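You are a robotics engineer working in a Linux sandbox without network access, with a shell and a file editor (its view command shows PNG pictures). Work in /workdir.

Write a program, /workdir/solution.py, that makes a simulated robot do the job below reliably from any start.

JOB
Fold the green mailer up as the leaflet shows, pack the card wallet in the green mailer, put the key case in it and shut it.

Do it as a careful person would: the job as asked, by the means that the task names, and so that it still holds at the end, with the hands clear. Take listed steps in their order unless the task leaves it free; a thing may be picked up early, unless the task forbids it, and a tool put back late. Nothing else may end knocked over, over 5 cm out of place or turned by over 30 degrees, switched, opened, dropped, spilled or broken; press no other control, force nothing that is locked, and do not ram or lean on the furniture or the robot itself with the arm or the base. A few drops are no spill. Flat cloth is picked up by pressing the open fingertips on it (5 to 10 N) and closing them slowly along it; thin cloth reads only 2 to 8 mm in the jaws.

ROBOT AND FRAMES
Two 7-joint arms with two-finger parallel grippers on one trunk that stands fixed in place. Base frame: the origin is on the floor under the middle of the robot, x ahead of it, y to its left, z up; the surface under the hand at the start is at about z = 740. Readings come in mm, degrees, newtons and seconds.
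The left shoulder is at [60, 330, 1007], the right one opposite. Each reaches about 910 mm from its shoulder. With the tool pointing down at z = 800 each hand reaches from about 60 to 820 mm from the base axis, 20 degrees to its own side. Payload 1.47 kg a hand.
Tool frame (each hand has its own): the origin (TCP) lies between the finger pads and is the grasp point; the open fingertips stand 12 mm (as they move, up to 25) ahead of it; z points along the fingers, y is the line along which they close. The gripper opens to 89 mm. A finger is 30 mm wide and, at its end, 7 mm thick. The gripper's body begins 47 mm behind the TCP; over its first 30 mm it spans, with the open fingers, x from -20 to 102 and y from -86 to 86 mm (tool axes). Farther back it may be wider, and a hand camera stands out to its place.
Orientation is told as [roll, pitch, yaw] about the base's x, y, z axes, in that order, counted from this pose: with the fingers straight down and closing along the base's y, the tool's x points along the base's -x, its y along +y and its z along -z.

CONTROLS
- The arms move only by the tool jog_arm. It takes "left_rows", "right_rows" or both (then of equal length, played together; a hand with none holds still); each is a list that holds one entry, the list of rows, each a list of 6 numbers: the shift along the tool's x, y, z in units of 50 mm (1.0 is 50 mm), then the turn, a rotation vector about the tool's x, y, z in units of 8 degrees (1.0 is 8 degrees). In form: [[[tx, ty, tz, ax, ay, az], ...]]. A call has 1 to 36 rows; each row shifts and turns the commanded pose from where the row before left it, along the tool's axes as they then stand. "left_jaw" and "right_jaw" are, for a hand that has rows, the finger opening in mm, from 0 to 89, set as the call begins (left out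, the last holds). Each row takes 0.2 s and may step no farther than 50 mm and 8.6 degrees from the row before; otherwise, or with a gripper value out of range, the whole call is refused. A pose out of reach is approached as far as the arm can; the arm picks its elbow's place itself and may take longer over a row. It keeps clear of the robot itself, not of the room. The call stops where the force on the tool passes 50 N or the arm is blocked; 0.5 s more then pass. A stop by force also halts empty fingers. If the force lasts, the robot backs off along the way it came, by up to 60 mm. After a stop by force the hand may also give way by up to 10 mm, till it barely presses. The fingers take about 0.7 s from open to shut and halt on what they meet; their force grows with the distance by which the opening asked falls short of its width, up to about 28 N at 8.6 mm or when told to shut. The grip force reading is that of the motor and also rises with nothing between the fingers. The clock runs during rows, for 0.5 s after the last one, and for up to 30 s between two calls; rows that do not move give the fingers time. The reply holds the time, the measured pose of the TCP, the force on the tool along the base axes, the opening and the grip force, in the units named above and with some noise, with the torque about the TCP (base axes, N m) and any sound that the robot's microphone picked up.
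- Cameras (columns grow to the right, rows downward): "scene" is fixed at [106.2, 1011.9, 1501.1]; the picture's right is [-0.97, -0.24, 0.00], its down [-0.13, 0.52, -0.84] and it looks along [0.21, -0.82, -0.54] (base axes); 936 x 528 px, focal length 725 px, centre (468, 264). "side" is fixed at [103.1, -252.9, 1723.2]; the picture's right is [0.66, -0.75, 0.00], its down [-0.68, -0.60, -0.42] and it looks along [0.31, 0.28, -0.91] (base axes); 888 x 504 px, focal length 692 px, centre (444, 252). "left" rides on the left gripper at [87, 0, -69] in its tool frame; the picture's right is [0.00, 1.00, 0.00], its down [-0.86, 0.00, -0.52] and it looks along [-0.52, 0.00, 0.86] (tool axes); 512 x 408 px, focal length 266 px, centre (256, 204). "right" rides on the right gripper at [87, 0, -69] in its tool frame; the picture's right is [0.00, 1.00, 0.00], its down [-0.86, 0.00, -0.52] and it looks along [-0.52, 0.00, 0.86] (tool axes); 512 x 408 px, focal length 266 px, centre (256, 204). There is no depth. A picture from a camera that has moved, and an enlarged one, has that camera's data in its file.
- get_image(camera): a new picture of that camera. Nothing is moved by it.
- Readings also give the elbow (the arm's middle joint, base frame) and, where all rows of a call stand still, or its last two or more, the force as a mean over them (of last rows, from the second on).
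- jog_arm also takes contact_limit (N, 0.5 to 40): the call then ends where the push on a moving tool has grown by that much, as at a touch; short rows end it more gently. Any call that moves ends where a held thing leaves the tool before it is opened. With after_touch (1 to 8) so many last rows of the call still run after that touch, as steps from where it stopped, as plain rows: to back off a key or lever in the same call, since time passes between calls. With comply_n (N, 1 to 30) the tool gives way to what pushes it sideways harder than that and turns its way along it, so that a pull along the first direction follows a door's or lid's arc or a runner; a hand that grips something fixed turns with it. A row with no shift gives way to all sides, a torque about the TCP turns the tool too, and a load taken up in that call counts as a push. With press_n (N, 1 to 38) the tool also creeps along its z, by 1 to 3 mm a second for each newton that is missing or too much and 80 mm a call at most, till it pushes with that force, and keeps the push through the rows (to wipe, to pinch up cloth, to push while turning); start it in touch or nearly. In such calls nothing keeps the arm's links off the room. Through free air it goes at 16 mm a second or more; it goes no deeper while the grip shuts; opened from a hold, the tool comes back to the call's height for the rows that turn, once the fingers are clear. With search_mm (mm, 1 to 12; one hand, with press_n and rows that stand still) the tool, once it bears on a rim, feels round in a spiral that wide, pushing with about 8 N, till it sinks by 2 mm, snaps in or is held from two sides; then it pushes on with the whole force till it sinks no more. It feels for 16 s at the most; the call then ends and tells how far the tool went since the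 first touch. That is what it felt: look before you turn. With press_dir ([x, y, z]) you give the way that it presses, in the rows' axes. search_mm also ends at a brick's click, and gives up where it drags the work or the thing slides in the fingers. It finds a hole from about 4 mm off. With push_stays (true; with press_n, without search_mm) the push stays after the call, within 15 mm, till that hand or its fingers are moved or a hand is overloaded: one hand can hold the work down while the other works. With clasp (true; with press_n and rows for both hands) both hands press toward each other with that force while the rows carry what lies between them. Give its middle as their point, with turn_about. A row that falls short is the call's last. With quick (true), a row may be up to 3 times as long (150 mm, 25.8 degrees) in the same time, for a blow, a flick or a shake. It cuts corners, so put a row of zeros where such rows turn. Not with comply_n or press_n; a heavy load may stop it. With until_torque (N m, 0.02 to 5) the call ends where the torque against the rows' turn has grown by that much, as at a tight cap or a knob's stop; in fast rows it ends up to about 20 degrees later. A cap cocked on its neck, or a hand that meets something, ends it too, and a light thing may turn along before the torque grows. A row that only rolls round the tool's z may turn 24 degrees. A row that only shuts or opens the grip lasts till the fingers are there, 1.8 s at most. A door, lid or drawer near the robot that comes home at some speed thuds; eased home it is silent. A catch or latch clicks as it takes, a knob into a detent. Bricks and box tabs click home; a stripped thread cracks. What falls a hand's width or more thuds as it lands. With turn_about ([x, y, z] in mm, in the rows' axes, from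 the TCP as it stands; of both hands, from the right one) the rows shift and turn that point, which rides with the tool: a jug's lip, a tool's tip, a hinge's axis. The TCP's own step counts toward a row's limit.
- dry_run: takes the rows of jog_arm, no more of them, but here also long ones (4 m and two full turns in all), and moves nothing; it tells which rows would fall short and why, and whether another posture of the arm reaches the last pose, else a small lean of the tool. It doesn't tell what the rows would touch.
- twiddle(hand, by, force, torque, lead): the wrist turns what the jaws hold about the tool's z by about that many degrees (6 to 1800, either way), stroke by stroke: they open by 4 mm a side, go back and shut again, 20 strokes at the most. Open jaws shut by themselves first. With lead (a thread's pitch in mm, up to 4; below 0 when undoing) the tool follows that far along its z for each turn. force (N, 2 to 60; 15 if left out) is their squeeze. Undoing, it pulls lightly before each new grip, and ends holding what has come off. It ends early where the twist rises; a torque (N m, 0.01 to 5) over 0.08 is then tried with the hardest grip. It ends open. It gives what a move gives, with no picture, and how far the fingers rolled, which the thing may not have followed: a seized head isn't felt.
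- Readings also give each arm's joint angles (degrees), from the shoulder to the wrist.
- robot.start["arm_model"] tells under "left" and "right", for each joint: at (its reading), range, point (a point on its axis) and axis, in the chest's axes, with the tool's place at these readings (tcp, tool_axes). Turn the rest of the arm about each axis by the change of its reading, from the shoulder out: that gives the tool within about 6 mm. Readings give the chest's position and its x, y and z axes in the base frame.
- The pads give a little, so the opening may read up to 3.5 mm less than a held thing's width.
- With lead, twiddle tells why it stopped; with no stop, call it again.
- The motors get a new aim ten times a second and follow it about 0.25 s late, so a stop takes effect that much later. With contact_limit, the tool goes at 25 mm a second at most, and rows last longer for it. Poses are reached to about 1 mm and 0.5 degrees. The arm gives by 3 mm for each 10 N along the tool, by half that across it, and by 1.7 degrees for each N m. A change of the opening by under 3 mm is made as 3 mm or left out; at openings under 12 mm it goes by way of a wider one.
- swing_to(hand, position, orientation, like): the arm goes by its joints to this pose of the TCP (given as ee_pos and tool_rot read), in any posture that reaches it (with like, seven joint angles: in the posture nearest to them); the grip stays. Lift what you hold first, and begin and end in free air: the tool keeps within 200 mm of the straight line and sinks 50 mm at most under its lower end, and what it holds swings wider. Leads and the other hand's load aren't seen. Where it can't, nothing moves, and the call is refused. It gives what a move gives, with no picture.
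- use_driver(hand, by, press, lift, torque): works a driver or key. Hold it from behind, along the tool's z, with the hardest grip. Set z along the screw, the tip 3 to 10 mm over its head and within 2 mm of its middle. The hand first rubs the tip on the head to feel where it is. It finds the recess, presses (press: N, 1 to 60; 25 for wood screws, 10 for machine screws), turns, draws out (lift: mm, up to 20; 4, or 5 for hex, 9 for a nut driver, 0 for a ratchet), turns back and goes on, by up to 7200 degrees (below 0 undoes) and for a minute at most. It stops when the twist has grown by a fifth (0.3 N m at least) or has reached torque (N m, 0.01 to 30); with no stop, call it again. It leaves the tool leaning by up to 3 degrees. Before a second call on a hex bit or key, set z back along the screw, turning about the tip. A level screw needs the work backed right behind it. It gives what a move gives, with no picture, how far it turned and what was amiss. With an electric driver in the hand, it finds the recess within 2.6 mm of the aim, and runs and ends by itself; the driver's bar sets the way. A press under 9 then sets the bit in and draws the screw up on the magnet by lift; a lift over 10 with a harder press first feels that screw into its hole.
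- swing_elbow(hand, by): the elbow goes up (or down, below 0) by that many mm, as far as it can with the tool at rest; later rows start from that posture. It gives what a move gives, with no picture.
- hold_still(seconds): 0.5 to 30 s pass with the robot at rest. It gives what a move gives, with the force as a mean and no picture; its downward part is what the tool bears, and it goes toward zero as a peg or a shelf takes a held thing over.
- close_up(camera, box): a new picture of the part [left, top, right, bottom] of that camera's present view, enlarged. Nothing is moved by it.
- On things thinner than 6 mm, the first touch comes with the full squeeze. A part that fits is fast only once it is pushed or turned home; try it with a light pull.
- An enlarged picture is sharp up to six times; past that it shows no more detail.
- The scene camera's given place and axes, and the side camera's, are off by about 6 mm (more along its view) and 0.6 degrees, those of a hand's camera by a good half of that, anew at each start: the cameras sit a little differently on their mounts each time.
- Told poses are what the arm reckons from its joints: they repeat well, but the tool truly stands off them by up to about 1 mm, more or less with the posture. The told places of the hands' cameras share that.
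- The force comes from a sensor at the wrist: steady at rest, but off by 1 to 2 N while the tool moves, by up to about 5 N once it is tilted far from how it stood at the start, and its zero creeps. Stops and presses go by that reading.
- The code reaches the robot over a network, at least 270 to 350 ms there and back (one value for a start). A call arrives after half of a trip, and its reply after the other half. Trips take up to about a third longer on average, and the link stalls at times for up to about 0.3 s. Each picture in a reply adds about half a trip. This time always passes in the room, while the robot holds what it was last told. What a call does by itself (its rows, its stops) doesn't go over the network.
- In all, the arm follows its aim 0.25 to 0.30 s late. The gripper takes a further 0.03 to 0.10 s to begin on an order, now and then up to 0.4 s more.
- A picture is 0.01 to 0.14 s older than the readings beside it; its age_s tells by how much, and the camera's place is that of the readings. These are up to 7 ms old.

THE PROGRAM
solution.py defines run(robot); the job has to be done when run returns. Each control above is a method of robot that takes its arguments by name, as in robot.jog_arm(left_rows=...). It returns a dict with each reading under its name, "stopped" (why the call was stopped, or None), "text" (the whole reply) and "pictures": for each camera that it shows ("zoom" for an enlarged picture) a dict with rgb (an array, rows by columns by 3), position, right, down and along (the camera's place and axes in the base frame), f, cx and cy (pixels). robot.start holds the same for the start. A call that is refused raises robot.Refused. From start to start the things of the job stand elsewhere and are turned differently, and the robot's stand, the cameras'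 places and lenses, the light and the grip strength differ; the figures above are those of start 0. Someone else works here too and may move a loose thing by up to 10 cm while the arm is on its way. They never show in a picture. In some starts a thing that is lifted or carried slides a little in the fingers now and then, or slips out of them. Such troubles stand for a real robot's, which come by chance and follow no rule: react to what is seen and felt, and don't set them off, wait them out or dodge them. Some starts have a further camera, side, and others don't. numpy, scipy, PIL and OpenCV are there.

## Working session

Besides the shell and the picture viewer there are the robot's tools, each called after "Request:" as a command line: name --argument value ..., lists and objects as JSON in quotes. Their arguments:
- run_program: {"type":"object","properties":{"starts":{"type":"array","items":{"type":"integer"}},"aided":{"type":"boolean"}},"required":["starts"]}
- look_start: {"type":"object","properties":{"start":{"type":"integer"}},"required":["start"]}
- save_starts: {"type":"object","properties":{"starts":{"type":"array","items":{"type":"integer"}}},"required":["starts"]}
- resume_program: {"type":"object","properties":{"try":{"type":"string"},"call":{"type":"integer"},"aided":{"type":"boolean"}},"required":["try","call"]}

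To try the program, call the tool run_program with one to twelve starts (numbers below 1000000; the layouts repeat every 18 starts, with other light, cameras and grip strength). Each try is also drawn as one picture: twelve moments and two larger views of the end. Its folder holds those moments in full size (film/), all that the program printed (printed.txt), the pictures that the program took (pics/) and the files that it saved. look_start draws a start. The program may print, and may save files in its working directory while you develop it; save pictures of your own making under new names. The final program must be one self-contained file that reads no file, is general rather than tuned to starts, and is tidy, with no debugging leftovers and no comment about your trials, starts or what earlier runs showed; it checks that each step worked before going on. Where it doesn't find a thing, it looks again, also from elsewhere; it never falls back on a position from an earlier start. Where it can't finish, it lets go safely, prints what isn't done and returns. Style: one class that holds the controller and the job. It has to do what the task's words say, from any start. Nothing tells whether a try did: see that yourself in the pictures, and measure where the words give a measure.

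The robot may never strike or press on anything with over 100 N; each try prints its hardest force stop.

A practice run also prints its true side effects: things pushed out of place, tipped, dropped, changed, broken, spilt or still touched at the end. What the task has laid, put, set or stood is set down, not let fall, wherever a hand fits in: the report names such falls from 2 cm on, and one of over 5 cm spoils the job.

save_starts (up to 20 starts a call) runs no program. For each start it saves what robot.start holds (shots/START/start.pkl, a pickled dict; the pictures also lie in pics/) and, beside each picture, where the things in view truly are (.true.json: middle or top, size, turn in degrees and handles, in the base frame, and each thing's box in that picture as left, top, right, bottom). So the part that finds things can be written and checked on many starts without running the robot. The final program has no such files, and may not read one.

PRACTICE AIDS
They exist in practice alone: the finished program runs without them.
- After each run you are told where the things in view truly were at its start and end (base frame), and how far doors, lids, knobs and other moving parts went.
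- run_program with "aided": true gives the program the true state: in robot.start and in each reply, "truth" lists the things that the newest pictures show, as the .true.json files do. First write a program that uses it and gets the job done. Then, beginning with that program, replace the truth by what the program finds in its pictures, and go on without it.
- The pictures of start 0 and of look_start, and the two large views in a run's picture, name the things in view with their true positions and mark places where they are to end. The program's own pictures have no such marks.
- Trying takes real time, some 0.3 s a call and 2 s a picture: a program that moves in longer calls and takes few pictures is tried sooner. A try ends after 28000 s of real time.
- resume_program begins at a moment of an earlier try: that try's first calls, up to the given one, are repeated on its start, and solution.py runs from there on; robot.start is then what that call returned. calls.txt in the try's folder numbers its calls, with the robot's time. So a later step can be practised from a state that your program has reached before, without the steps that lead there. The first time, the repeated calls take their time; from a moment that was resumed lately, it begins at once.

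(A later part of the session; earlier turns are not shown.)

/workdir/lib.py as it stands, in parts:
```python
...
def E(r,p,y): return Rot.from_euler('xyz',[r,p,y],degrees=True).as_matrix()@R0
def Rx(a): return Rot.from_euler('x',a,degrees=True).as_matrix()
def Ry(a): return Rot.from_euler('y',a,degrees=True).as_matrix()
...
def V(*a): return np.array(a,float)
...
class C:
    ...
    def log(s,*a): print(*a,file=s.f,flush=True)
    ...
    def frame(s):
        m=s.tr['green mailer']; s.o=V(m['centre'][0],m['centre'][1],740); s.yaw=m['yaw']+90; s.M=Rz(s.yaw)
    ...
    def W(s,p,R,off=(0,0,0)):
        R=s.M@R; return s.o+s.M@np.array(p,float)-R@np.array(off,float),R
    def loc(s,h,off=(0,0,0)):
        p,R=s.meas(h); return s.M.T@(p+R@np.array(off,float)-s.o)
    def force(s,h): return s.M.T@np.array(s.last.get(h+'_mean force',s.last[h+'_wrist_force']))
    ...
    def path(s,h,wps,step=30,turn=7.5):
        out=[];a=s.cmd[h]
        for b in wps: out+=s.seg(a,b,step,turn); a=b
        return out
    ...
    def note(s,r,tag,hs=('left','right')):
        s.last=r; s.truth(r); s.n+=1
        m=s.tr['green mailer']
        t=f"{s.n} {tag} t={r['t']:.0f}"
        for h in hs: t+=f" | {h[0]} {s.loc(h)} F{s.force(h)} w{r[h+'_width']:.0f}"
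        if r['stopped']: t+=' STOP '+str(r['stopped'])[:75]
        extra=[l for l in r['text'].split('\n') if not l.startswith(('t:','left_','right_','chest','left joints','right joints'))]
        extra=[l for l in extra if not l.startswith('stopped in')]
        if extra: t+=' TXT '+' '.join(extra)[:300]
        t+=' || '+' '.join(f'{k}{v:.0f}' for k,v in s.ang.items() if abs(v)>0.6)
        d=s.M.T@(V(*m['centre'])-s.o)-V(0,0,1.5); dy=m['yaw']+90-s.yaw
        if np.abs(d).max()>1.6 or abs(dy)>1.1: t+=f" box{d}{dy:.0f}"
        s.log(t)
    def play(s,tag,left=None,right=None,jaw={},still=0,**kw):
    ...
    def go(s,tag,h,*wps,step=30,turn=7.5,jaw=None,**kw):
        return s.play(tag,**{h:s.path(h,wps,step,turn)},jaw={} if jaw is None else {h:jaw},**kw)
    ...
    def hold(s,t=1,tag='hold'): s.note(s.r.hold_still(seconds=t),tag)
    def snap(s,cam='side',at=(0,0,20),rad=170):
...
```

```bash
cd /workdir
python3 - <<'EOF'
s=open('/workdir/lib.py').read()
s=s.replace("not l.startswith('stopped in')","not l.startswith(('stopped in','stops so far'))")
s+='''
def ahead(w): return float(np.interp(w,[0,20,40,60,75,89],[24.3,24.9,24.1,21.0,16.9,12.0]))
def cs(a): return np.cos(np.radians(a))
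def sn(a): return np.sin(np.radians(a))
L,R='left','right'
'''
open('/workdir/lib.py','w').write(s)
EOF
cat > e1.py <<'EOF'
def run(robot):
    c=C(robot)
    c.play('up',left=c.path(L,[c.W((0,110,60),E(0,0,0))]),right=c.path(R,[c.W((-120,-120,100),E(0,0,-90))]),jaw={L:75,R:89})
    T=(0,0,ahead(75))
    c.go('hold',L,c.W((0,110,4),E(0,0,0),T))
    c.play('press',left=[],still=10,press_n=25,push_stays=True)
    P=(0,-44.4,12)
    Q=Ry(-6)@E(0,0,-90)
    c.go('turn',R,c.W((-118,-60,20),Q,P))
    z=1.0;v=-60
    c.go('low',R,c.W((-116,v,z),Q,P),still=2)
    for u in (-112,-111,-110,-109,-108,-107):
        c.go('edge',R,c.W((u,v,z),Q,P),still=2); c.log(c.loc(R,P))
        if c.force(R)[0]<-5: break
    rad=-54-u
    def arc(a): return c.W((-54-rad*cs(a),v,z+rad*sn(a)),Q,P)
    for a in (1,2,4,6,9,12,16,20,30,40,50,60):
        c.go(f'arc{a}',R,arc(a),step=2,still=3)
    c.snap('scene',(-80,0,20),120)
    c.go('back',R,c.W((-125,v,45),Q,P),step=3,still=3)
    c.hold(2); c.hold(10)
    c.snap('scene',(-80,0,20),120)
EOF
cat lib.py e1.py > solution.py
```

```text
(no output)
```

Request:
run_program --starts '[13]' --aided true

```text
start 13: the program ran to its end; ended at 62 s after 28 calls; force stops 0; side effects: mailer is still touched; mailer left side is still touched; mailer left roll is still touched; picture: runs/006_start13/film.png
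truly, at the start (base frame, mm): green mailer middle [447.0, 29.0, 741.0], turned -90.0 degrees; card wallet middle [654.0, 285.0, 748.0], turned 105.0 degrees; green mailer inside top [451.0, 29.0, 743.0], turned -90.0 degrees; key case middle [582.0, -198.0, 748.0], turned -7.0 degrees; thread reel middle [610.0, 415.0, 764.0], turned -90.0 degrees; green mailer right inner wall middle [449.0, -155.0, 741.0], turned to 0.0 degrees (shut 90.0, open 0.0); leather jaw cover middle [515.0, 425.0, 751.0], turned -102.0 degrees; green mailer right back ear middle [530.0, -81.0, 741.0], turned to 0.0 degrees (shut 90.0, open 0.0); green mailer right wall top middle [449.0, -123.0, 741.0], turned to 0.0 degrees (shut 90.0, open 0.0); green mailer right lid wing middle [613.0, -70.0, 741.0], turned to 0.0 degrees (shut 90.0, open 0.0); thread reel middle [610.0, 490.0, 764.0], turned -90.0 degrees; green mailer right outer wall middle [448.0, -91.0, 741.0], turned to -0.0 degrees (shut 90.0, open 0.0); leather jaw cover middle [515.0, 490.0, 751.0], turned -82.0 degrees; pin knob middle [430.0, 428.0, 749.0], turned 90.0 degrees; green mailer left inner wall middle [446.0, 213.0, 741.0], turned to 0.0 degrees (shut 90.0, open 0.0); pin knob middle [430.0, 490.0, 749.0], turned 90.0 degrees
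truly, at the end (base frame, mm): green mailer middle [448.0, 29.0, 741.0], turned -90.0 degrees; card wallet middle [654.0, 285.0, 748.0], turned 105.0 degrees; green mailer inside top [452.0, 29.0, 743.0], turned -90.0 degrees; key case middle [582.0, -198.0, 748.0], turned -7.0 degrees; green mailer left outer wall middle [447.0, 149.0, 741.0], turned to -0.0 degrees (shut 90.0, open 0.0); green mailer left wall top middle [447.0, 181.0, 741.0], turned to 0.2 degrees (shut 90.0, open 0.0); green mailer left inner wall middle [447.0, 213.0, 742.0], turned to 0.0 degrees (shut 90.0, open 0.0); green mailer right front ear middle [367.0, -83.0, 742.0], turned to -0.0 degrees (shut 90.0, open 0.0); green mailer left front ear middle [365.0, 140.0, 741.0], turned to 0.0 degrees (shut 90.0, open 0.0); green mailer left back ear middle [529.0, 141.0, 742.0], turned to 0.0 degrees (shut 90.0, open 0.0); green mailer front wall middle [365.0, 28.0, 741.0], turned to 0.0 degrees (shut 90.0, open 0.0); green mailer right outer wall middle [449.0, -91.0, 741.0], turned to -0.0 degrees (shut 90.0, open 0.0); green mailer back wall middle [531.0, 30.0, 741.0], turned to -0.0 degrees (shut 90.0, open 0.0); green mailer right wall top middle [449.0, -123.0, 741.0], turned to -0.0 degrees (shut 90.0, open 0.0); green mailer right inner wall middle [449.0, -155.0, 741.0], turned to 0.0 degrees (shut 90.0, open 0.0); green mailer left lid wing middle [612.0, 131.0, 741.0], turned to 0.0 degrees (shut 90.0, open 0.0)
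truly, parts that move: green mailer right inner wall turns from 90 (shut) to 0 (open) degrees: 0 at the start, 0 to 0 on the way, 0 at the end; green mailer right back ear turns from 90 (shut) to 0 (open) degrees: 0 at the start, 0 to 0 on the way, 0 at the end; green mailer right wall top turns from 90 (shut) to 0 (open) degrees: 0 at the start, 0 to 0 on the way, -0 at the end; green mailer right lid wing turns from 90 (shut) to 0 (open) degrees: 0 at the start, 0 to 0 on the way, 0 at the end; green mailer right outer wall turns from 90 (shut) to 0 (open) degrees: -0 at the start, -0 to -0 on the way, -0 at the end; green mailer left inner wall turns from 90 (shut) to 0 (open) degrees: 0 at the start, 0 to 0 on the way, 0 at the end; green mailer left outer wall turns from 90 (shut) to 0 (open) degrees: -0 at the start, -0 to -0 on the way, -0 at the end; green mailer left wall top turns from 90 (shut) to 0 (open) degrees: 0 at the start, 0 to 0.2 on the way, 0.2 at the end
```

```bash
cd /workdir; cat $(ls -d runs/* | tail -1)/log.txt
```

```text
1 up t=3 | l [  0.1 110.   59. ] F[-0.1  0.1  0.1] w75 | r [-120.4 -120.3   99.6] F[0.1 0.1 0.2] w89 || 
2 hold t=4 | l [  0.  109.5  20.6] F[-0.2 -0.1 -0.2] w75 || 
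3 press t=7 | l [ -0.4 108.3  18.2] F[-5.2  3.6 22.1] w79 || 
4 turn t=9 | r [-74.9 -60.5  36.8] F[0.1 0.  0. ] w89 || 
5 low t=10 | r [-73.2 -60.3  18.3] F[ 0.2 -0.  -0.2] w89 || 
6 edge t=12 | r [-69.4 -59.8  18.3] F[ 0.2 -0.1 -0.1] w89 || 
[-112.4  -59.9    1.9]
7 edge t=13 | r [-68.8 -60.6  18.6] F[ 0.1 -0.1  0. ] w89 || 
[-111.8  -60.7    2.2]
8 edge t=15 | r [-67.8 -60.2  17.5] F[-0.  -0.2 -0.1] w89 || 
[-110.8  -60.3    1.1]
9 edge t=16 | r [-66.4 -59.9  18.8] F[-1.  -0.4  1.4] w89 || 
[-109.4  -60.     2.5]
10 edge t=18 | r [-66.2 -60.   19.2] F[-1.6  0.4  2.4] w89 || 
[-109.2  -60.1    2.8]
11 edge t=19 | r [-64.9 -59.9  19.6] F[-2.4 -0.1  3.4] w89 || 
[-107.9  -60.1    3.2]
12 arc1 t=21 | r [-64.9 -59.9  19.6] F[-2.2 -0.   3.2] w89 || 
13 arc2 t=22 | r [-64.4 -60.7  19.9] F[ 0.3 -0.6  0.8] w89 || 
14 arc4 t=24 | r [-64.4 -60.2  21.7] F[ 0.1 -0.1 -0.1] w89 || 
15 arc6 t=26 | r [-64.  -60.6  23.4] F[ 0.  -0.1 -0.1] w89 || 
16 arc9 t=28 | r [-63.8 -59.8  25.9] F[ 0.4 -0.1 -0.1] w89 || 
17 arc12 t=29 | r [-63.6 -60.5  28.6] F[-0.  -0.1  0. ] w89 || 
18 arc16 t=31 | r [-62.3 -60.2  32.5] F[ 0.1  0.1 -0.1] w89 || 
19 arc20 t=33 | r [-61.5 -59.7  35.9] F[ 0.2 -0.1 -0.1] w89 || 
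20 arc30 t=36 | r [-57.5 -60.6  44.8] F[-0.   0.  -0.1] w89 || 
21 arc40 t=38 | r [-52.1 -60.1  51.8] F[ 0.  -0.1 -0.1] w89 || 
22 arc50 t=40 | r [-46.  -60.3  58.4] F[0. 0. 0.] w89 || 
23 arc60 t=43 | r [-38.1 -60.4  64.3] F[-0.1 -0.  -0.1] w89 || 
24 snap scene lo-0 lt0 li0 lfe0 lbe0 rfe0 ro-0 F0 rt-0 B-0 ri0 rbe0
25 back t=48 | r [-82.9 -60.6  61.8] F[ 0.1 -0.  -0.1] w89 || 
26 hold t=50 | l [ -0.2 108.   18.3] F[-5.   3.5 24.8] w79 | r [-82.9 -60.7  61.8] F[ 0.2 -0.1 -0. ] w89 || 
27 hold t=61 | l [ -0.1 108.   18.3] F[-4.9  3.4 24.7] w79 | r [-82.9 -60.6  61.8] F[ 0.1 -0.1  0. ] w89 || 
28 snap scene lo-0 lt0 li0 rfe-0 lfe0 lbe0 F0 ro-0 B-0 rt-0 ri0 lw0
```

```bash
cd /workdir; cat > e1.py <<'EOF'
def run(robot):
    c=C(robot)
    c.play('up',left=c.path(L,[c.W((0,110,60),E(0,0,0))]),right=c.path(R,[c.W((-120,-120,100),E(0,0,-90))]),jaw={L:75,R:89})
    T=(0,0,ahead(75))
    c.go('hold',L,c.W((0,110,4),E(0,0,0),T))
    c.play('press',left=[],still=10,press_n=25,push_stays=True)
    for name,w,P,Q in [('pad',89,(0,-44.4,12),Ry(-3)@E(0,0,-90)),('xface',0,(-15,0,24.3),E(0,0,0)),('xface tilt',0,(-15,0,24.3),Ry(8)@E(0,0,0)),('outer',0,(0,5.3,24.3),Ry(-12)@E(0,0,-90))]:
        c.log('==',name)
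        v=-60; z=-0.6
        c.go('turn',R,c.W((-135,v,45),Q,P),jaw=w,still=2)
        c.go('low',R,c.W((-118,v,10),Q,P),c.W((-116,v,z),Q,P),step=10,still=2)
        for u in (-112,-110,-109,-108,-107,-106):
            c.go('edge',R,c.W((u,v,z),Q,P),still=2); c.log(c.loc(R,P))
            if c.force(R)[0]<-7: break
        rad=-54-u
        def arc(a): return c.W((-54-rad*cs(a),v,z+rad*sn(a)),Q,P)
        for a in (2,4,7,12,20,30):
            c.go(f'arc{a}',R,arc(a),step=2,still=3)
            if a>5 and c.ang.get('F',9)<2: break
        else:
            for a in (40,50,60): c.go(f'arc{a}',R,arc(a),step=2,still=3)
            c.snap('scene',(-80,0,20),120)
            c.go('back',R,c.W((-125,v,45),Q,P),step=3,still=3)
            c.hold(2); c.hold(10)
            if c.ang['F']>3: break
        c.go('back',R,c.W((-135,v,45),Q,P))
EOF
cat lib.py e1.py > solution.py
```

```text
(no output)
```

Request:
run_program --starts '[13]' --aided true

```text
start 13: the program ran to its end; ended at 93 s after 53 calls; force stops 0; side effects: mailer is still touched; mailer left side is still touched; mailer left roll is still touched; picture: runs/007_start13/film.png
truly, at the start (base frame, mm): green mailer middle [447.0, 29.0, 741.0], turned -90.0 degrees; card wallet middle [654.0, 285.0, 748.0], turned 105.0 degrees; green mailer inside top [451.0, 29.0, 743.0], turned -90.0 degrees; key case middle [582.0, -198.0, 748.0], turned -7.0 degrees; thread reel middle [610.0, 415.0, 764.0], turned -90.0 degrees; green mailer right inner wall middle [449.0, -155.0, 741.0], turned to 0.0 degrees (shut 90.0, open 0.0); leather jaw cover middle [515.0, 425.0, 751.0], turned -102.0 degrees; green mailer right back ear middle [530.0, -81.0, 741.0], turned to 0.0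 degrees (shut 90.0, open 0.0); green mailer right wall top middle [449.0, -123.0, 741.0], turned to 0.0 degrees (shut 90.0, open 0.0); green mailer right lid wing middle [613.0, -70.0, 741.0], turned to 0.0 degrees (shut 90.0, open 0.0); thread reel middle [610.0, 490.0, 764.0], turned -90.0 degrees; green mailer right outer wall middle [448.0, -91.0, 741.0], turned to -0.0 degrees (shut 90.0, open 0.0); leather jaw cover middle [515.0, 490.0, 751.0], turned -82.0 degrees; pin knob middle [430.0, 428.0, 749.0], turned 90.0 degrees; green mailer left inner wall middle [446.0, 213.0, 741.0], turned to 0.0 degrees (shut 90.0, open 0.0); pin knob middle [430.0, 490.0, 749.0], turned 90.0 degrees
truly, at the end (base frame, mm): green mailer middle [450.0, 29.0, 741.0], turned -89.0 degrees; card wallet middle [654.0, 285.0, 748.0], turned 105.0 degrees; green mailer inside top [454.0, 29.0, 743.0], turned -89.0 degrees; key case middle [582.0, -198.0, 748.0], turned -7.0 degrees; green mailer left outer wall middle [448.0, 149.0, 741.0], turned to -0.0 degrees (shut 90.0, open 0.0); green mailer left wall top middle [448.0, 181.0, 741.0], turned to 0.2 degrees (shut 90.0, open 0.0); green mailer left inner wall middle [447.0, 213.0, 742.0], turned to 0.0 degrees (shut 90.0, open 0.0); green mailer left front ear middle [367.0, 138.0, 742.0], turned to 0.0 degrees (shut 90.0, open 0.0); green mailer left back ear middle [530.0, 141.0, 742.0], turned to 0.0 degrees (shut 90.0, open 0.0); green mailer right front ear middle [371.0, -84.0, 742.0], turned to 0.0 degrees (shut 90.0, open 0.0); green mailer front wall middle [368.0, 27.0, 741.0], turned to 0.0 degrees (shut 90.0, open 0.0); green mailer back wall middle [534.0, 30.0, 741.0], turned to -0.0 degrees (shut 90.0, open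 0.0); green mailer left lid wing middle [614.0, 132.0, 742.0], turned to 0.0 degrees (shut 90.0, open 0.0); green mailer right outer wall middle [453.0, -91.0, 741.0], turned to -0.0 degrees (shut 90.0, open 0.0); green mailer right wall top middle [453.0, -124.0, 741.0], turned to 0.0 degrees (shut 90.0, open 0.0); green mailer lid middle [615.0, 32.0, 741.0], turned to -0.0 degrees (shut 90.0, open 0.0)
truly, parts that move: green mailer right inner wall turns from 90 (shut) to 0 (open) degrees: 0 at the start, 0 to 0 on the way, -0 at the end; green mailer right back ear turns from 90 (shut) to 0 (open) degrees: 0 at the start, 0 to 0 on the way, 0 at the end; green mailer right wall top turns from 90 (shut) to 0 (open) degrees: 0 at the start, 0 to 0 on the way, 0 at the end; green mailer right lid wing turns from 90 (shut) to 0 (open) degrees: 0 at the start, 0 to 0 on the way, 0 at the end; green mailer right outer wall turns from 90 (shut) to 0 (open) degrees: -0 at the start, -0 to -0 on the way, -0 at the end; green mailer left inner wall turns from 90 (shut) to 0 (open) degrees: 0 at the start, 0 to 0 on the way, 0 at the end; green mailer left outer wall turns from 90 (shut) to 0 (open) degrees: -0 at the start, -0 to -0 on the way, -0 at the end; green mailer left wall top turns from 90 (shut) to 0 (open) degrees: 0 at the start, 0 to 0.2 on the way, 0.2 at the end
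```

```bash
cd /workdir; cat $(ls -d runs/* | tail -1)/log.txt
```

```text
1 up t=3 | l [ -0.1 110.1  59.2] F[-0.1  0.1 -0.1] w75 | r [-120.3 -119.8   99.7] F[0.2 0.3 0.1] w89 || 
2 hold t=4 | l [ -0.3 109.6  20.6] F[-0.3  0.  -0.2] w75 || 
3 press t=7 | l [ -0.6 108.3  18.2] F[-5.6  3.2 22. ] w79 || 
== pad
4 turn t=9 | r [-91.4 -60.3  59.9] F[ 0.3  0.4 -0.3] w89 || 
5 low t=12 | r [-72.7 -60.6  14.5] F[ 0.4 -0.9  1.8] w89 || 
6 edge t=13 | r [-69.6 -59.9  14.3] F[-1.5 -0.1  2.9] w89 || 
[-113.4  -59.9    0.4]
7 edge t=14 | r [-67.1 -60.4  14.5] F[-0.1 -0.   0.3] w89 || 
[-110.9  -60.4    0.3]
8 edge t=16 | r [-66.9 -60.3  14.3] F[-2.  -1.2  2.5] w89 || 
[-110.7  -60.4    0.4]
9 edge t=17 | r [-66.3 -60.3  14.3] F[-3.1 -0.8  1. ] w89 || 
[-110.1  -60.5    0.3]
10 edge t=19 | r [-66.2 -60.3  14.1] F[-4.  -1.1  3.1] w89 || 
[-110.1  -60.5    0.3]
11 edge t=20 | r [-65.3 -60.5  14.3] F[-4.5 -1.8  1.9] w89 ||  box[ 2.   0.  -0.5]1
[-109.2  -60.8    0.5]
12 arc2 t=22 | r [-64.7 -60.9  14.8] F[-3.8 -1.8 -0.2] w89 ||  box[ 2.   0.  -0.5]1
13 arc4 t=24 | r [-64.4 -61.   15.4] F[-3.8 -1.5 -0.7] w89 || F1 box[ 3.   0.  -0.5]1
14 arc7 t=25 | r [-63.7 -61.4  18.5] F[-3.6 -1.1 -1.3] w89 || F4 box[ 3.   0.  -0.5]1
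15 arc12 t=27 | r [-61.4 -60.3  24.7] F[ 0.3 -0.2  0.1] w89 ||  box[ 3.   0.  -0.5]1
16 back t=29 | r [-92.2 -60.   59.3] F[ 0.3 -0.2  0. ] w89 ||  box[ 3.   0.  -0.5]1
== xface
17 turn t=32 | r [-150.3  -59.9   69.3] F[-0.  -0.1  0. ] w0 ||  box[ 3.   0.  -0.5]1
18 low t=35 | r [-132.1  -60.3   24.2] F[-0.4 -0.3  1.3] w0 ||  box[ 3.   0.  -0.5]1
19 edge t=36 | r [-127.7  -60.6   24.4] F[ 0.1  0.  -0.1] w0 ||  box[ 3.   0.  -0.5]1
[-112.7  -60.6    0.1]
20 edge t=38 | r [-125.7  -60.3   24.2] F[-0.8 -0.7  2. ] w0 ||  box[ 3.   0.  -0.5]1
[-110.7  -60.3   -0.1]
21 edge t=39 | r [-124.7  -60.1   24.4] F[ 0.2 -0.1  0.1] w0 ||  box[ 3.   0.  -0.5]1
[-109.7  -60.1    0.1]
22 edge t=41 | r [-124.2  -60.6   24.7] F[ 0.  -0.1  0.1] w0 ||  box[ 3.   0.  -0.5]1
[-109.2  -60.6    0.4]
23 edge t=42 | r [-123.   -60.1   24.6] F[-0.8 -0.4  1.9] w0 ||  box[ 3.   0.  -0.5]1
[-108.   -60.1    0.3]
24 edge t=44 | r [-122.9  -60.1   24.6] F[-2.5 -0.5  0.7] w0 ||  box[ 3.   0.  -0.5]1
[-107.9  -60.1    0.3]
25 arc2 t=45 | r [-122.8  -60.1   25.4] F[-2.5 -0.3 -0.1] w0 || F2 box[ 3.   0.  -0.5]1
26 arc4 t=47 | r [-122.8  -60.    27.3] F[-2.5 -0.5 -0.9] w0 || F3 box[ 3.   0.  -0.5]1
27 arc7 t=49 | r [-122.3  -60.5   30.1] F[-2.7 -0.2 -1.2] w0 || F5 box[3.  0.  0.5]1
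28 arc12 t=51 | r [-120.8  -60.1   34.9] F[-0.1 -0.1 -0.2] w0 || F1 box[ 3.   0.  -0.5]1
29 back t=52 | r [-151.7  -60.5   70. ] F[-0.1  0.1  0.1] w0 || F1 box[ 3.   0.  -0.5]1
== xface tilt
30 turn t=54 | r [-147.3  -60.8   71.6] F[-0.1 -0.3 -0.1] w0 || F1 box[ 3.   0.  -0.5]1
31 low t=56 | r [-129.3  -60.6   26.2] F[ 0.1 -0.4  0.4] w0 || F1 box[ 3.   0.  -0.5]1
32 edge t=58 | r [-124.6  -60.4   26.3] F[ 0.1 -0.1  0.1] w0 || F1 box[ 3.   0.  -0.5]1
[-113.2  -60.4    0.1]
33 edge t=59 | r [-122.5  -60.7   26.4] F[ 0.  -0.1  0.1] w0 || F1 box[ 3.   0.  -0.5]1
[-111.1  -60.7    0.2]
34 edge t=61 | r [-121.3  -60.2   26.3] F[-1.  -0.1  1.9] w0 || F1 box[ 3.   0.  -0.5]1
[-109.9  -60.2    0.1]
35 edge t=62 | r [-120.4  -60.    26.3] F[-0.  -0.3  0.3] w0 || F1 box[ 3.   0.  -0.5]1
[-109.   -60.     0.1]
36 edge t=64 | r [-119.9  -60.1   26.2] F[-1.1  0.2  2.3] w0 || F1 box[ 3.   0.  -0.5]1
[-108.5  -60.1    0. ]
37 edge t=65 | r [-119.4  -60.4   26.3] F[-1.4 -1.   0.8] w0 || F1 box[ 3.   0.  -0.5]1
[-108.   -60.4    0.1]
38 arc2 t=67 | r [-119.2  -60.1   26.7] F[-2.6 -1.  -0.6] w0 || F1 box[ 3.   0.  -0.5]1
39 arc4 t=68 | r [-119.1  -59.9   28.6] F[-2.6 -0.7 -0.6] w0 || F2 box[ 3.   0.  -0.5]1
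40 arc7 t=70 | r [-118.5  -60.6   32.2] F[-0.1 -0.1 -0.2] w0 || F1 box[ 3.   0.  -0.5]1
41 back t=71 | r [-148.1  -59.8   70.9] F[ 0.1 -0.3 -0.1] w0 || F1 box[ 3.   0.  -0.5]1
== outer
42 turn t=75 | r [-147.1  -60.4   67.3] F[ 0.2 -0.1 -0. ] w0 || F1 box[ 3.   0.  -0.5]1
43 low t=78 | r [-128.8  -60.3   24.4] F[-3.4 -2.6  9.2] w0 || F1 box[ 3.   0.  -0.5]1
44 edge t=79 | r [-125.   -59.3   24.4] F[-4.8 -1.1  8.9] w0 || F1 box[ 3.   0.  -0.5]1
[-114.8  -59.3    1.7]
45 edge t=80 | r [-123.1  -59.8   24.7] F[-4.9 -2.9  9.7] w0 || F1 box[ 3.   0.  -0.5]1
[-112.9  -59.8    2. ]
46 edge t=82 | r [-121.8  -59.4   24.5] F[-3.3 -0.8  6.2] w0 || F1 box[ 3.   0.  -0.5]1
[-111.6  -59.4    1.8]
47 edge t=83 | r [-121.3  -59.3   24.5] F[-3.6 -0.8  6.5] w0 || F1 box[ 3.   0.  -0.5]1
[-111.1  -59.3    1.8]
48 edge t=85 | r [-119.6  -59.6   24.4] F[-3.3  0.   5.8] w0 || F1 box[ 3.   0.  -0.5]1
[-109.4  -59.6    1.7]
49 edge t=86 | r [-119.   -59.4   24.4] F[-3.3 -0.5  6. ] w0 || F1 box[ 3.   0.  -0.5]1
[-108.8  -59.4    1.7]
50 arc2 t=88 | r [-118.5  -59.6   24.4] F[-3.1  0.3  3.4] w0 || F1 box[ 3.   0.  -0.5]1
51 arc4 t=90 | r [-117.9  -60.7   25.9] F[ 0.  -0.2 -0.1] w0 ||  box[ 3.   0.  -0.5]1
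52 arc7 t=91 | r [-117.2  -60.2   28.8] F[-0.1  0.   0. ] w0 ||  box[ 3.   0.  -0.5]1
53 back t=93 | r [-147.   -60.4   67.5] F[ 0.4  0.  -0.2] w0 ||  box[ 3.   0.  -0.5]1
```

```bash
cd /workdir
cat > e1.py <<'EOF'
def run(robot):
    c=C(robot)
    H=E(-40,0,0);T=(0,0,24.3)
    c.play('up',left=c.path(L,[c.W((35,-20,40),H,T)]),right=c.path(R,[c.W((-150,-60,100),E(0,0,0))]),jaw={L:0,R:0})
    c.go('hold',L,c.W((35,-20,6),H,T))
    c.play('press',left=[],still=10,press_n=25,push_stays=True,press_dir=[float(x) for x in H.T@V(0,0,-1)])
    P=(-15,0,24.3);Q=E(0,0,0)
    v=-22; z=-0.6
    c.go('low',R,c.W((-118,v,10),Q,P),c.W((-116,v,z),Q,P),step=10,still=2)
    for u in (-112,-110,-109,-108,-107,-106,-105):
        c.go('edge',R,c.W((u,v,z),Q,P),still=2)
        if c.force(R)[0]<-9: break
    rad=-54-u
    def arc(a): return c.W((-54-rad*cs(a),v,z+rad*sn(a)),Q,P)
    for a in (2,4,7,10,14,20,25,30,40,50,60):
        c.go(f'arc{a}',R,arc(a),step=2,still=3)
        if a>5 and c.ang.get('F',9)<2: return
    c.snap('scene',(-80,0,20),120)
    c.go('back',R,c.W((-115,v,40),Q,P),step=3,still=3)
    c.hold(1); c.hold(10)
    Q=Rx(20)@E(0,0,0); v=-40
    c.go('in',R,c.W((-120,v,20),Q,P),c.W((-100,v,20),Q,P),step=3)
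    def at(a,r=45): return c.W((-54-r*cs(a)-1.5*sn(a),v,1.5+r*sn(a)-1.5*cs(a)),Q,P)
    for a in (60,70,80,90):
        c.go(f'push{a}',R,at(a),step=2,still=3)
    for a in (85,80,75,70,65,55):
        c.go(f'rel{a}',R,at(a),step=2,still=3)
    c.hold(1); c.hold(10)
    for top in (110,130):
        Q=Ry(0)@Rx(20)@E(0,0,0)
        for a in range(80,top+1,10):
            c.go(f'push{a}',R,at(a,45) if a<=90 else c.W((-54-57*cs(a)-1.5,v,30 if a<120 else 25),Q,P),step=2,still=3)
        c.go(f'rel',R,at(55),step=2,still=3)
        c.hold(1); c.hold(10)
    c.hold(30)
    c.snap('scene',(-50,0,20),150)
EOF
cat lib.py e1.py > solution.py
```

```text
(no output)
```

Request:
run_program --starts '[13]' --aided true

```text
start 13: the program ran to its end; ended at 30 s after 16 calls; force stops 0; side effects: mailer is still touched; picture: runs/008_start13/film.png
truly, at the start (base frame, mm): green mailer middle [447.0, 29.0, 741.0], turned -90.0 degrees; card wallet middle [654.0, 285.0, 748.0], turned 105.0 degrees; green mailer inside top [451.0, 29.0, 743.0], turned -90.0 degrees; key case middle [582.0, -198.0, 748.0], turned -7.0 degrees; thread reel middle [610.0, 415.0, 764.0], turned -90.0 degrees; green mailer right inner wall middle [449.0, -155.0, 741.0], turned to 0.0 degrees (shut 90.0, open 0.0); leather jaw cover middle [515.0, 425.0, 751.0], turned -102.0 degrees; green mailer right back ear middle [530.0, -81.0, 741.0], turned to 0.0 degrees (shut 90.0, open 0.0); green mailer right wall top middle [449.0, -123.0, 741.0], turned to 0.0 degrees (shut 90.0, open 0.0); green mailer right lid wing middle [613.0, -70.0, 741.0], turned to 0.0 degrees (shut 90.0, open 0.0); thread reel middle [610.0, 490.0, 764.0], turned -90.0 degrees; green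 mailer right outer wall middle [448.0, -91.0, 741.0], turned to -0.0 degrees (shut 90.0, open 0.0); leather jaw cover middle [515.0, 490.0, 751.0], turned -82.0 degrees; pin knob middle [430.0, 428.0, 749.0], turned 90.0 degrees; green mailer left inner wall middle [446.0, 213.0, 741.0], turned to 0.0 degrees (shut 90.0, open 0.0); pin knob middle [430.0, 490.0, 749.0], turned 90.0 degrees
truly, at the end (base frame, mm): green mailer middle [450.0, 27.0, 741.0], turned -89.0 degrees; card wallet middle [654.0, 285.0, 748.0], turned 105.0 degrees; green mailer inside top [454.0, 27.0, 743.0], turned -89.0 degrees; key case middle [582.0, -198.0, 748.0], turned -7.0 degrees; green mailer back wall middle [533.0, 28.0, 742.0], turned to 0.0 degrees (shut 90.0, open 0.0); green mailer front wall middle [367.0, 27.0, 742.0], turned to 0.2 degrees (shut 90.0, open 0.0); green mailer right front ear middle [369.0, -84.0, 742.0], turned to 0.0 degrees (shut 90.0, open 0.0); green mailer right back ear middle [532.0, -83.0, 742.0], turned to 0.0 degrees (shut 90.0, open 0.0); green mailer right outer wall middle [451.0, -93.0, 742.0], turned to 0.0 degrees (shut 90.0, open 0.0); green mailer left back ear middle [530.0, 139.0, 742.0], turned to 0.0 degrees (shut 90.0, open 0.0); green mailer left outer wall middle [449.0, 147.0, 742.0], turned to 0.1 degrees (shut 90.0, open 0.0); green mailer lid middle [614.0, 29.0, 742.0], turned to -0.0 degrees (shut 90.0, open 0.0); green mailer left front ear middle [367.0, 138.0, 742.0], turned to 0.0 degrees (shut 90.0, open 0.0); green mailer right wall top middle [451.0, -125.0, 742.0], turned to -0.0 degrees (shut 90.0, open 0.0); green mailer left wall top middle [448.0, 180.0, 742.0], turned to -0.0 degrees (shut 90.0, open 0.0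); green mailer right lid wing middle [616.0, -72.0, 742.0], turned to 0.0 degrees (shut 90.0, open 0.0)
truly, parts that move: green mailer right inner wall turns from 90 (shut) to 0 (open) degrees: 0 at the start, 0 to 0 on the way, 0 at the end; green mailer right back ear turns from 90 (shut) to 0 (open) degrees: 0 at the start, 0 to 0 on the way, 0 at the end; green mailer right wall top turns from 90 (shut) to 0 (open) degrees: 0 at the start, 0 to 0 on the way, -0 at the end; green mailer right lid wing turns from 90 (shut) to 0 (open) degrees: 0 at the start, 0 to 0 on the way, 0 at the end; green mailer right outer wall turns from 90 (shut) to 0 (open) degrees: -0 at the start, -0 to -0 on the way, 0 at the end; green mailer left inner wall turns from 90 (shut) to 0 (open) degrees: 0 at the start, 0 to 0 on the way, 0 at the end; green mailer back wall turns from 90 (shut) to 0 (open) degrees: -0 at the start, -0 to -0 on the way, 0 at the end; green mailer front wall turns from 90 (shut) to 0 (open) degrees: 0 at the start, 0 to 6 on the way, 0.2 at the end
```

```bash
cd /workdir; cat $(ls -d runs/* | tail -1)/log.txt
```

```text
1 up t=4 | l [34.9 -4.9 58.1] F[-0.1  1.4 -1.1] w0 | r [-151.2  -60.1   99.1] F[ 0.3 -0.1  0. ] w0 || 
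2 hold t=5 | l [35.2 -4.6 25. ] F[ 0.3  1.1 -0.6] w0 || 
3 press t=8 | l [35.3 -5.5 24. ] F[-5.   7.8 21.7] w0 || 
4 low t=11 | r [-132.   -22.    24.2] F[ 0.3 -2.   4.1] w0 || 
5 edge t=12 | r [-128.9  -21.3   24.3] F[-1.6 -1.2  3.3] w0 || 
6 edge t=14 | r [-126.4  -21.2   24.3] F[-1.8 -0.3  3.1] w0 || 
7 edge t=15 | r [-125.5  -21.7   24.3] F[-1.7  0.3  2.8] w0 || 
8 edge t=17 | r [-125.4  -21.7   24.3] F[-1.9  0.   3. ] w0 ||  box[ 2.  -1.  -0.5]0
9 edge t=18 | r [-125.   -21.7   24.3] F[-3.6 -1.1  4. ] w0 ||  box[ 2.  -1.  -0.5]0
10 edge t=20 | r [-125.1  -21.7   24.3] F[-5.2 -0.5  4.2] w0 ||  box[ 2.  -1.  -0.5]0
11 edge t=21 | r [-125.1  -21.6   24.4] F[-7.3 -1.7  5.4] w0 ||  box[ 2.  -1.  -0.5]0
12 arc2 t=23 | r [-125.   -21.7   24.4] F[-6.8 -0.6  2.6] w0 ||  box[ 2.  -1.  -0.5]0
13 arc4 t=24 | r [-124.   -22.2   25.4] F[-5.   0.1 -0.2] w0 || F1 box[ 3.  -1.  -0.5]0
14 arc7 t=26 | r [-123.9  -22.3   27.8] F[-4.9  0.2 -1.2] w0 || F3 box[ 3.  -2.  -0.5]0
15 arc10 t=28 | r [-123.5  -22.2   30.3] F[-4.3 -0.1 -1.7] w0 || F6 box[ 3.  -2.  -0.5]0
16 arc14 t=30 | r [-120.2  -22.    35.1] F[-0.7 -0.  -0.1] w0 ||  box[ 3.  -2.  -0.5]1
```

```bash
cd /workdir
python3 - <<'EOF'
s=open('/workdir/e1.py').read()
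a=s.index("    for u in (-112"); b=s.index("    c.snap('scene',(-80")
s=s[:a]+'''    c.go('edge',R,c.W((-108,v,z),Q,P),step=2,still=2)
    d=[float(x) for x in Q.T@V(1,0,0)]
    c.play('push',right=[],still=8,press_n=13,press_dir=d,push_stays=True)
    for k in range(6):
        p=c.cmd[R]
        c.go('lift',R,(p[0]+V(0,0,4 if k<3 else 6),p[1]),step=1.5,still=3,press_n=13 if k<4 else 6,press_dir=d,push_stays=True)
        if k>1 and c.ang.get('F',9)<2: return
    p=c.loc(R,P); a0=c.ang['F']; c.frame(); rad=57
    def arc(a): return c.W((-54-rad*cs(a),v,z+rad*sn(a)-1),Q,P)
    for a in (40,50,60):
        c.go(f'arc{a}',R,arc(a),step=2,still=3)
        if a>5 and c.ang.get('F',9)<2: return
'''+s[b:]
s=s.replace("press_n=25","press_n=28")
open('/workdir/e1.py','w').write(s)
EOF
cat lib.py e1.py > solution.py
```

```text
(no output)
```

Request:
run_program --starts '[13]' --aided true

```text
start 13: the program ran to its end; ended at 26 s after 11 calls; force stops 0; side effects: mailer is still touched; picture: runs/009_start13/film.png
truly, at the start (base frame, mm): green mailer middle [447.0, 29.0, 741.0], turned -90.0 degrees; card wallet middle [654.0, 285.0, 748.0], turned 105.0 degrees; green mailer inside top [451.0, 29.0, 743.0], turned -90.0 degrees; key case middle [582.0, -198.0, 748.0], turned -7.0 degrees; thread reel middle [610.0, 415.0, 764.0], turned -90.0 degrees; green mailer right inner wall middle [449.0, -155.0, 741.0], turned to 0.0 degrees (shut 90.0, open 0.0); leather jaw cover middle [515.0, 425.0, 751.0], turned -102.0 degrees; green mailer right back ear middle [530.0, -81.0, 741.0], turned to 0.0 degrees (shut 90.0, open 0.0); green mailer right wall top middle [449.0, -123.0, 741.0], turned to 0.0 degrees (shut 90.0, open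 0.0); green mailer right lid wing middle [613.0, -70.0, 741.0], turned to 0.0 degrees (shut 90.0, open 0.0); thread reel middle [610.0, 490.0, 764.0], turned -90.0 degrees; green mailer right outer wall middle [448.0, -91.0, 741.0], turned to -0.0 degrees (shut 90.0, open 0.0); leather jaw cover middle [515.0, 490.0, 751.0], turned -82.0 degrees; pin knob middle [430.0, 428.0, 749.0], turned 90.0 degrees; green mailer left inner wall middle [446.0, 213.0, 741.0], turned to 0.0 degrees (shut 90.0, open 0.0); pin knob middle [430.0, 490.0, 749.0], turned 90.0 degrees
truly, at the end (base frame, mm): green mailer middle [455.0, 27.0, 741.0], turned -90.0 degrees; card wallet middle [654.0, 285.0, 748.0], turned 105.0 degrees; green mailer inside top [459.0, 27.0, 743.0], turned -90.0 degrees; key case middle [582.0, -198.0, 748.0], turned -7.0 degrees; green mailer back wall middle [538.0, 28.0, 742.0], turned to 0.0 degrees (shut 90.0, open 0.0); green mailer front wall middle [372.0, 26.0, 742.0], turned to 0.1 degrees (shut 90.0, open 0.0); green mailer right front ear middle [374.0, -85.0, 742.0], turned to 0.0 degrees (shut 90.0, open 0.0); green mailer right back ear middle [537.0, -83.0, 742.0], turned to 0.1 degrees (shut 90.0, open 0.0); green mailer right outer wall middle [456.0, -93.0, 742.0], turned to 0.1 degrees (shut 90.0, open 0.0); green mailer left back ear middle [535.0, 139.0, 742.0], turned to 0.1 degrees (shut 90.0, open 0.0); green mailer left outer wall middle [454.0, 147.0, 742.0], turned to 0.1 degrees (shut 90.0, open 0.0); green mailer lid middle [619.0, 28.0, 742.0], turned to -0.0 degrees (shut 90.0, open 0.0); green mailer left front ear middle [372.0, 138.0, 742.0], turned to 0.0 degrees (shut 90.0, open 0.0); green mailer right wall top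 middle [456.0, -125.0, 742.0], turned to -0.0 degrees (shut 90.0, open 0.0); green mailer left wall top middle [453.0, 179.0, 742.0], turned to 0.0 degrees (shut 90.0, open 0.0); green mailer right lid wing middle [621.0, -72.0, 742.0], turned to 0.0 degrees (shut 90.0, open 0.0)
truly, parts that move: green mailer right inner wall turns from 90 (shut) to 0 (open) degrees: 0 at the start, 0 to 0 on the way, 0 at the end; green mailer right back ear turns from 90 (shut) to 0 (open) degrees: 0 at the start, 0 to 0.1 on the way, 0.1 at the end; green mailer right wall top turns from 90 (shut) to 0 (open) degrees: 0 at the start, 0 to 0 on the way, -0 at the end; green mailer right lid wing turns from 90 (shut) to 0 (open) degrees: 0 at the start, 0 to 0 on the way, 0 at the end; green mailer right outer wall turns from 90 (shut) to 0 (open) degrees: -0 at the start, -0 to 0.1 on the way, 0.1 at the end; green mailer left inner wall turns from 90 (shut) to 0 (open) degrees: 0 at the start, 0 to 0 on the way, 0 at the end; green mailer back wall turns from 90 (shut) to 0 (open) degrees: -0 at the start, -0 to -0 on the way, 0 at the end; green mailer front wall turns from 90 (shut) to 0 (open) degrees: 0 at the start, 0 to 13.1 on the way, 0.1 at the end
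```

```bash
cd /workdir; cat $(ls -d runs/* | tail -1)/log.txt
```

```text
1 up t=4 | l [35.6 -4.8 58. ] F[ 0.1  1.3 -1.1] w0 | r [-150.9  -60.3   99.3] F[-0.1 -0.1 -0.1] w0 || 
2 hold t=5 | l [35.5 -4.7 25. ] F[-0.2  1.4 -0.9] w0 || 
3 press t=8 | l [35.4 -5.4 24. ] F[-5.5  9.1 24. ] w0 || 
4 low t=11 | r [-132.4  -21.4   24.3] F[-0.4 -1.3  3. ] w0 || 
5 edge t=13 | r [-125.6  -21.9   24.4] F[-3.  -0.3  3.6] w0 || 
6 push t=15 | r [-123.4  -21.3   24.3] F[-10.8  -3.    7.1] w0 ||  box[ 3.  -1.  -0.5]0
7 lift t=17 | r [-120.9  -22.1   25.2] F[-11.2  -0.9   0.1] w0 || F1 box[ 5.  -2.  -0.5]0
8 lift t=20 | r [-118.3  -22.4   28.8] F[-12.3  -1.2  -0.5] w0 || F4 box[ 8.  -2.  -0.5]0
9 lift t=22 | r [-117.8  -22.3   32.6] F[-12.7  -1.6  -1. ] w0 || F8 box[ 8.  -2.  -0.5]0
10 lift t=24 | r [-116.8  -22.4   37.8] F[-12.6  -1.4  -1.2] w0 || F13 box[ 8.  -2.  -0.5]0
11 lift t=26 | r [-104.9  -21.4   47.3] F[ 0.2 -0.2 -0. ] w0 ||  box[ 8.  -2.  -0.5]0
```

```bash
cd /workdir
python3 - <<'EOF'
s=open('/workdir/e1.py').read()
a=s.index("    c.play('push'"); b=s.index("    c.snap('scene',(-80")
s=s[:a]+'''    c.play('push',right=[],still=12,press_n=15,press_dir=d,push_stays=True)
    for k in range(6):
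        p=c.cmd[R]
        c.go('lift',R,(p[0]+V(0,0,5.5),p[1]),step=1.5,still=3,press_n=15,press_dir=d,push_stays=True)
        if k>1 and c.ang.get('F',9)<2: return
    c.frame()
'''+s[b:]
s=s.replace("c.go('back',R,c.W((-115,v,40),Q,P),step=3,still=3)","p=c.loc(R,P); c.go('back',R,c.W((-125,v,p[2]-10),Q,P),step=2,still=3)")
s=s.replace("""    Q=Rx(20)@E(0,0,0); v=-40
    c.go('in',R,c.W((-120,v,20),Q,P),c.W((-100,v,20),Q,P),step=3)
""","""    c.frame(); c.play('press',left=[],still=10,press_n=25,push_stays=True,press_dir=[float(x) for x in H.T@V(0,0,-1)])
    Q=Ry(-30)@E(0,0,-90); v=-30; P=(0,5.3,24.3)
    c.go('in',R,c.W((-135,v,30),Q,P),c.W((-125,v,6),Q,P),c.W((-108,v,6),Q,P),step=6)
""")
s=s.replace("for a in (60,70,80,90):","for a in (10,20,30,40,50,60,70,80,90):").replace("(85,80,75,70,65,55)","(80,70,60,50,40,30)")
s=s.replace("""        Q=Ry(0)@Rx(20)@E(0,0,0)
""","").replace("at(a,45) if a<=90 else c.W((-54-57*cs(a)-1.5,v,30 if a<120 else 25),Q,P)","at(a,45)").replace("at(55)","at(45)").replace("(110,130)","(110,130,150)")
open('/workdir/e1.py','w').write(s)
EOF
cat lib.py e1.py > solution.py
```

```text
(no output)
```

Request:
run_program --starts '[13]' --aided true

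```text
start 13: the program ran to its end; ended at 241 s after 65 calls; force stops 0; side effects: mailer is still touched; picture: runs/010_start13/film.png
truly, at the start (base frame, mm): green mailer middle [447.0, 29.0, 741.0], turned -90.0 degrees; card wallet middle [654.0, 285.0, 748.0], turned 105.0 degrees; green mailer inside top [451.0, 29.0, 743.0], turned -90.0 degrees; key case middle [582.0, -198.0, 748.0], turned -7.0 degrees; thread reel middle [610.0, 415.0, 764.0], turned -90.0 degrees; green mailer right inner wall middle [449.0, -155.0, 741.0], turned to 0.0 degrees (shut 90.0, open 0.0); leather jaw cover middle [515.0, 425.0, 751.0], turned -102.0 degrees; green mailer right back ear middle [530.0, -81.0, 741.0], turned to 0.0 degrees (shut 90.0, open 0.0); green mailer right wall top middle [449.0, -123.0, 741.0], turned to 0.0 degrees (shut 90.0, open 0.0); green mailer right lid wing middle [613.0, -70.0, 741.0], turned to 0.0 degrees (shut 90.0, open 0.0); thread reel middle [610.0, 490.0, 764.0], turned -90.0 degrees; green mailer right outer wall middle [448.0, -91.0, 741.0], turned to -0.0 degrees (shut 90.0, open 0.0); leather jaw cover middle [515.0, 490.0, 751.0], turned -82.0 degrees; pin knob middle [430.0, 428.0, 749.0], turned 90.0 degrees; green mailer left inner wall middle [446.0, 213.0, 741.0], turned to 0.0 degrees (shut 90.0, open 0.0); pin knob middle [430.0, 490.0, 749.0], turned 90.0 degrees
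truly, at the end (base frame, mm): green mailer middle [464.0, 28.0, 741.0], turned -89.0 degrees; card wallet middle [654.0, 285.0, 748.0], turned 105.0 degrees; green mailer inside top [468.0, 28.0, 743.0], turned -89.0 degrees; key case middle [582.0, -198.0, 748.0], turned -7.0 degrees; green mailer front wall middle [407.0, 27.0, 770.0], turned to 82.9 degrees (shut 90.0, open 0.0); green mailer back wall middle [547.0, 29.0, 742.0], turned to 0.0 degrees (shut 90.0, open 0.0); green mailer right front ear middle [405.0, -84.0, 769.0], turned to -8.2 degrees (shut 90.0, open 0.0); green mailer right outer wall middle [466.0, -92.0, 742.0], turned to 0.0 degrees (shut 90.0, open 0.0); green mailer right back ear middle [548.0, -82.0, 742.0], turned to 0.1 degrees (shut 90.0, open 0.0); green mailer left outer wall middle [462.0, 148.0, 742.0], turned to 0.0 degrees (shut 90.0, open 0.0); green mailer left back ear middle [544.0, 140.0, 742.0], turned to 0.1 degrees (shut 90.0, open 0.0); green mailer lid middle [629.0, 30.0, 742.0], turned to -0.0 degrees (shut 90.0, open 0.0); green mailer left front ear middle [402.0, 137.0, 769.0], turned to -8.2 degrees (shut 90.0, open 0.0); green mailer right wall top middle [467.0, -125.0, 742.0], turned to -0.0 degrees (shut 90.0, open 0.0); green mailer left wall top middle [462.0, 180.0, 742.0], turned to 0.0 degrees (shut 90.0, open 0.0); green mailer right lid wing middle [631.0, -71.0, 742.0], turned to 0.0 degrees (shut 90.0, open 0.0)
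truly, parts that move: green mailer right inner wall turns from 90 (shut) to 0 (open) degrees: 0 at the start, 0 to 0 on the way, -0 at the end; green mailer right back ear turns from 90 (shut) to 0 (open) degrees: 0 at the start, 0 to 0.1 on the way, 0.1 at the end; green mailer right wall top turns from 90 (shut) to 0 (open) degrees: 0 at the start, 0 to 0 on the way, -0 at the end; green mailer right lid wing turns from 90 (shut) to 0 (open) degrees: 0 at the start, 0 to 0 on the way, 0 at the end; green mailer right outer wall turns from 90 (shut) to 0 (open) degrees: -0 at the start, -0 to 0.1 on the way, 0 at the end; green mailer left inner wall turns from 90 (shut) to 0 (open) degrees: 0 at the start, 0 to 0 on the way, 0 at the end; green mailer back wall turns from 90 (shut) to 0 (open) degrees: -0 at the start, -0 to -0 on the way, 0 at the end; green mailer front wall turns from 90 (shut) to 0 (open) degrees: 0 at the start, 0 to 144.8 on the way, 82.9 at the end
```

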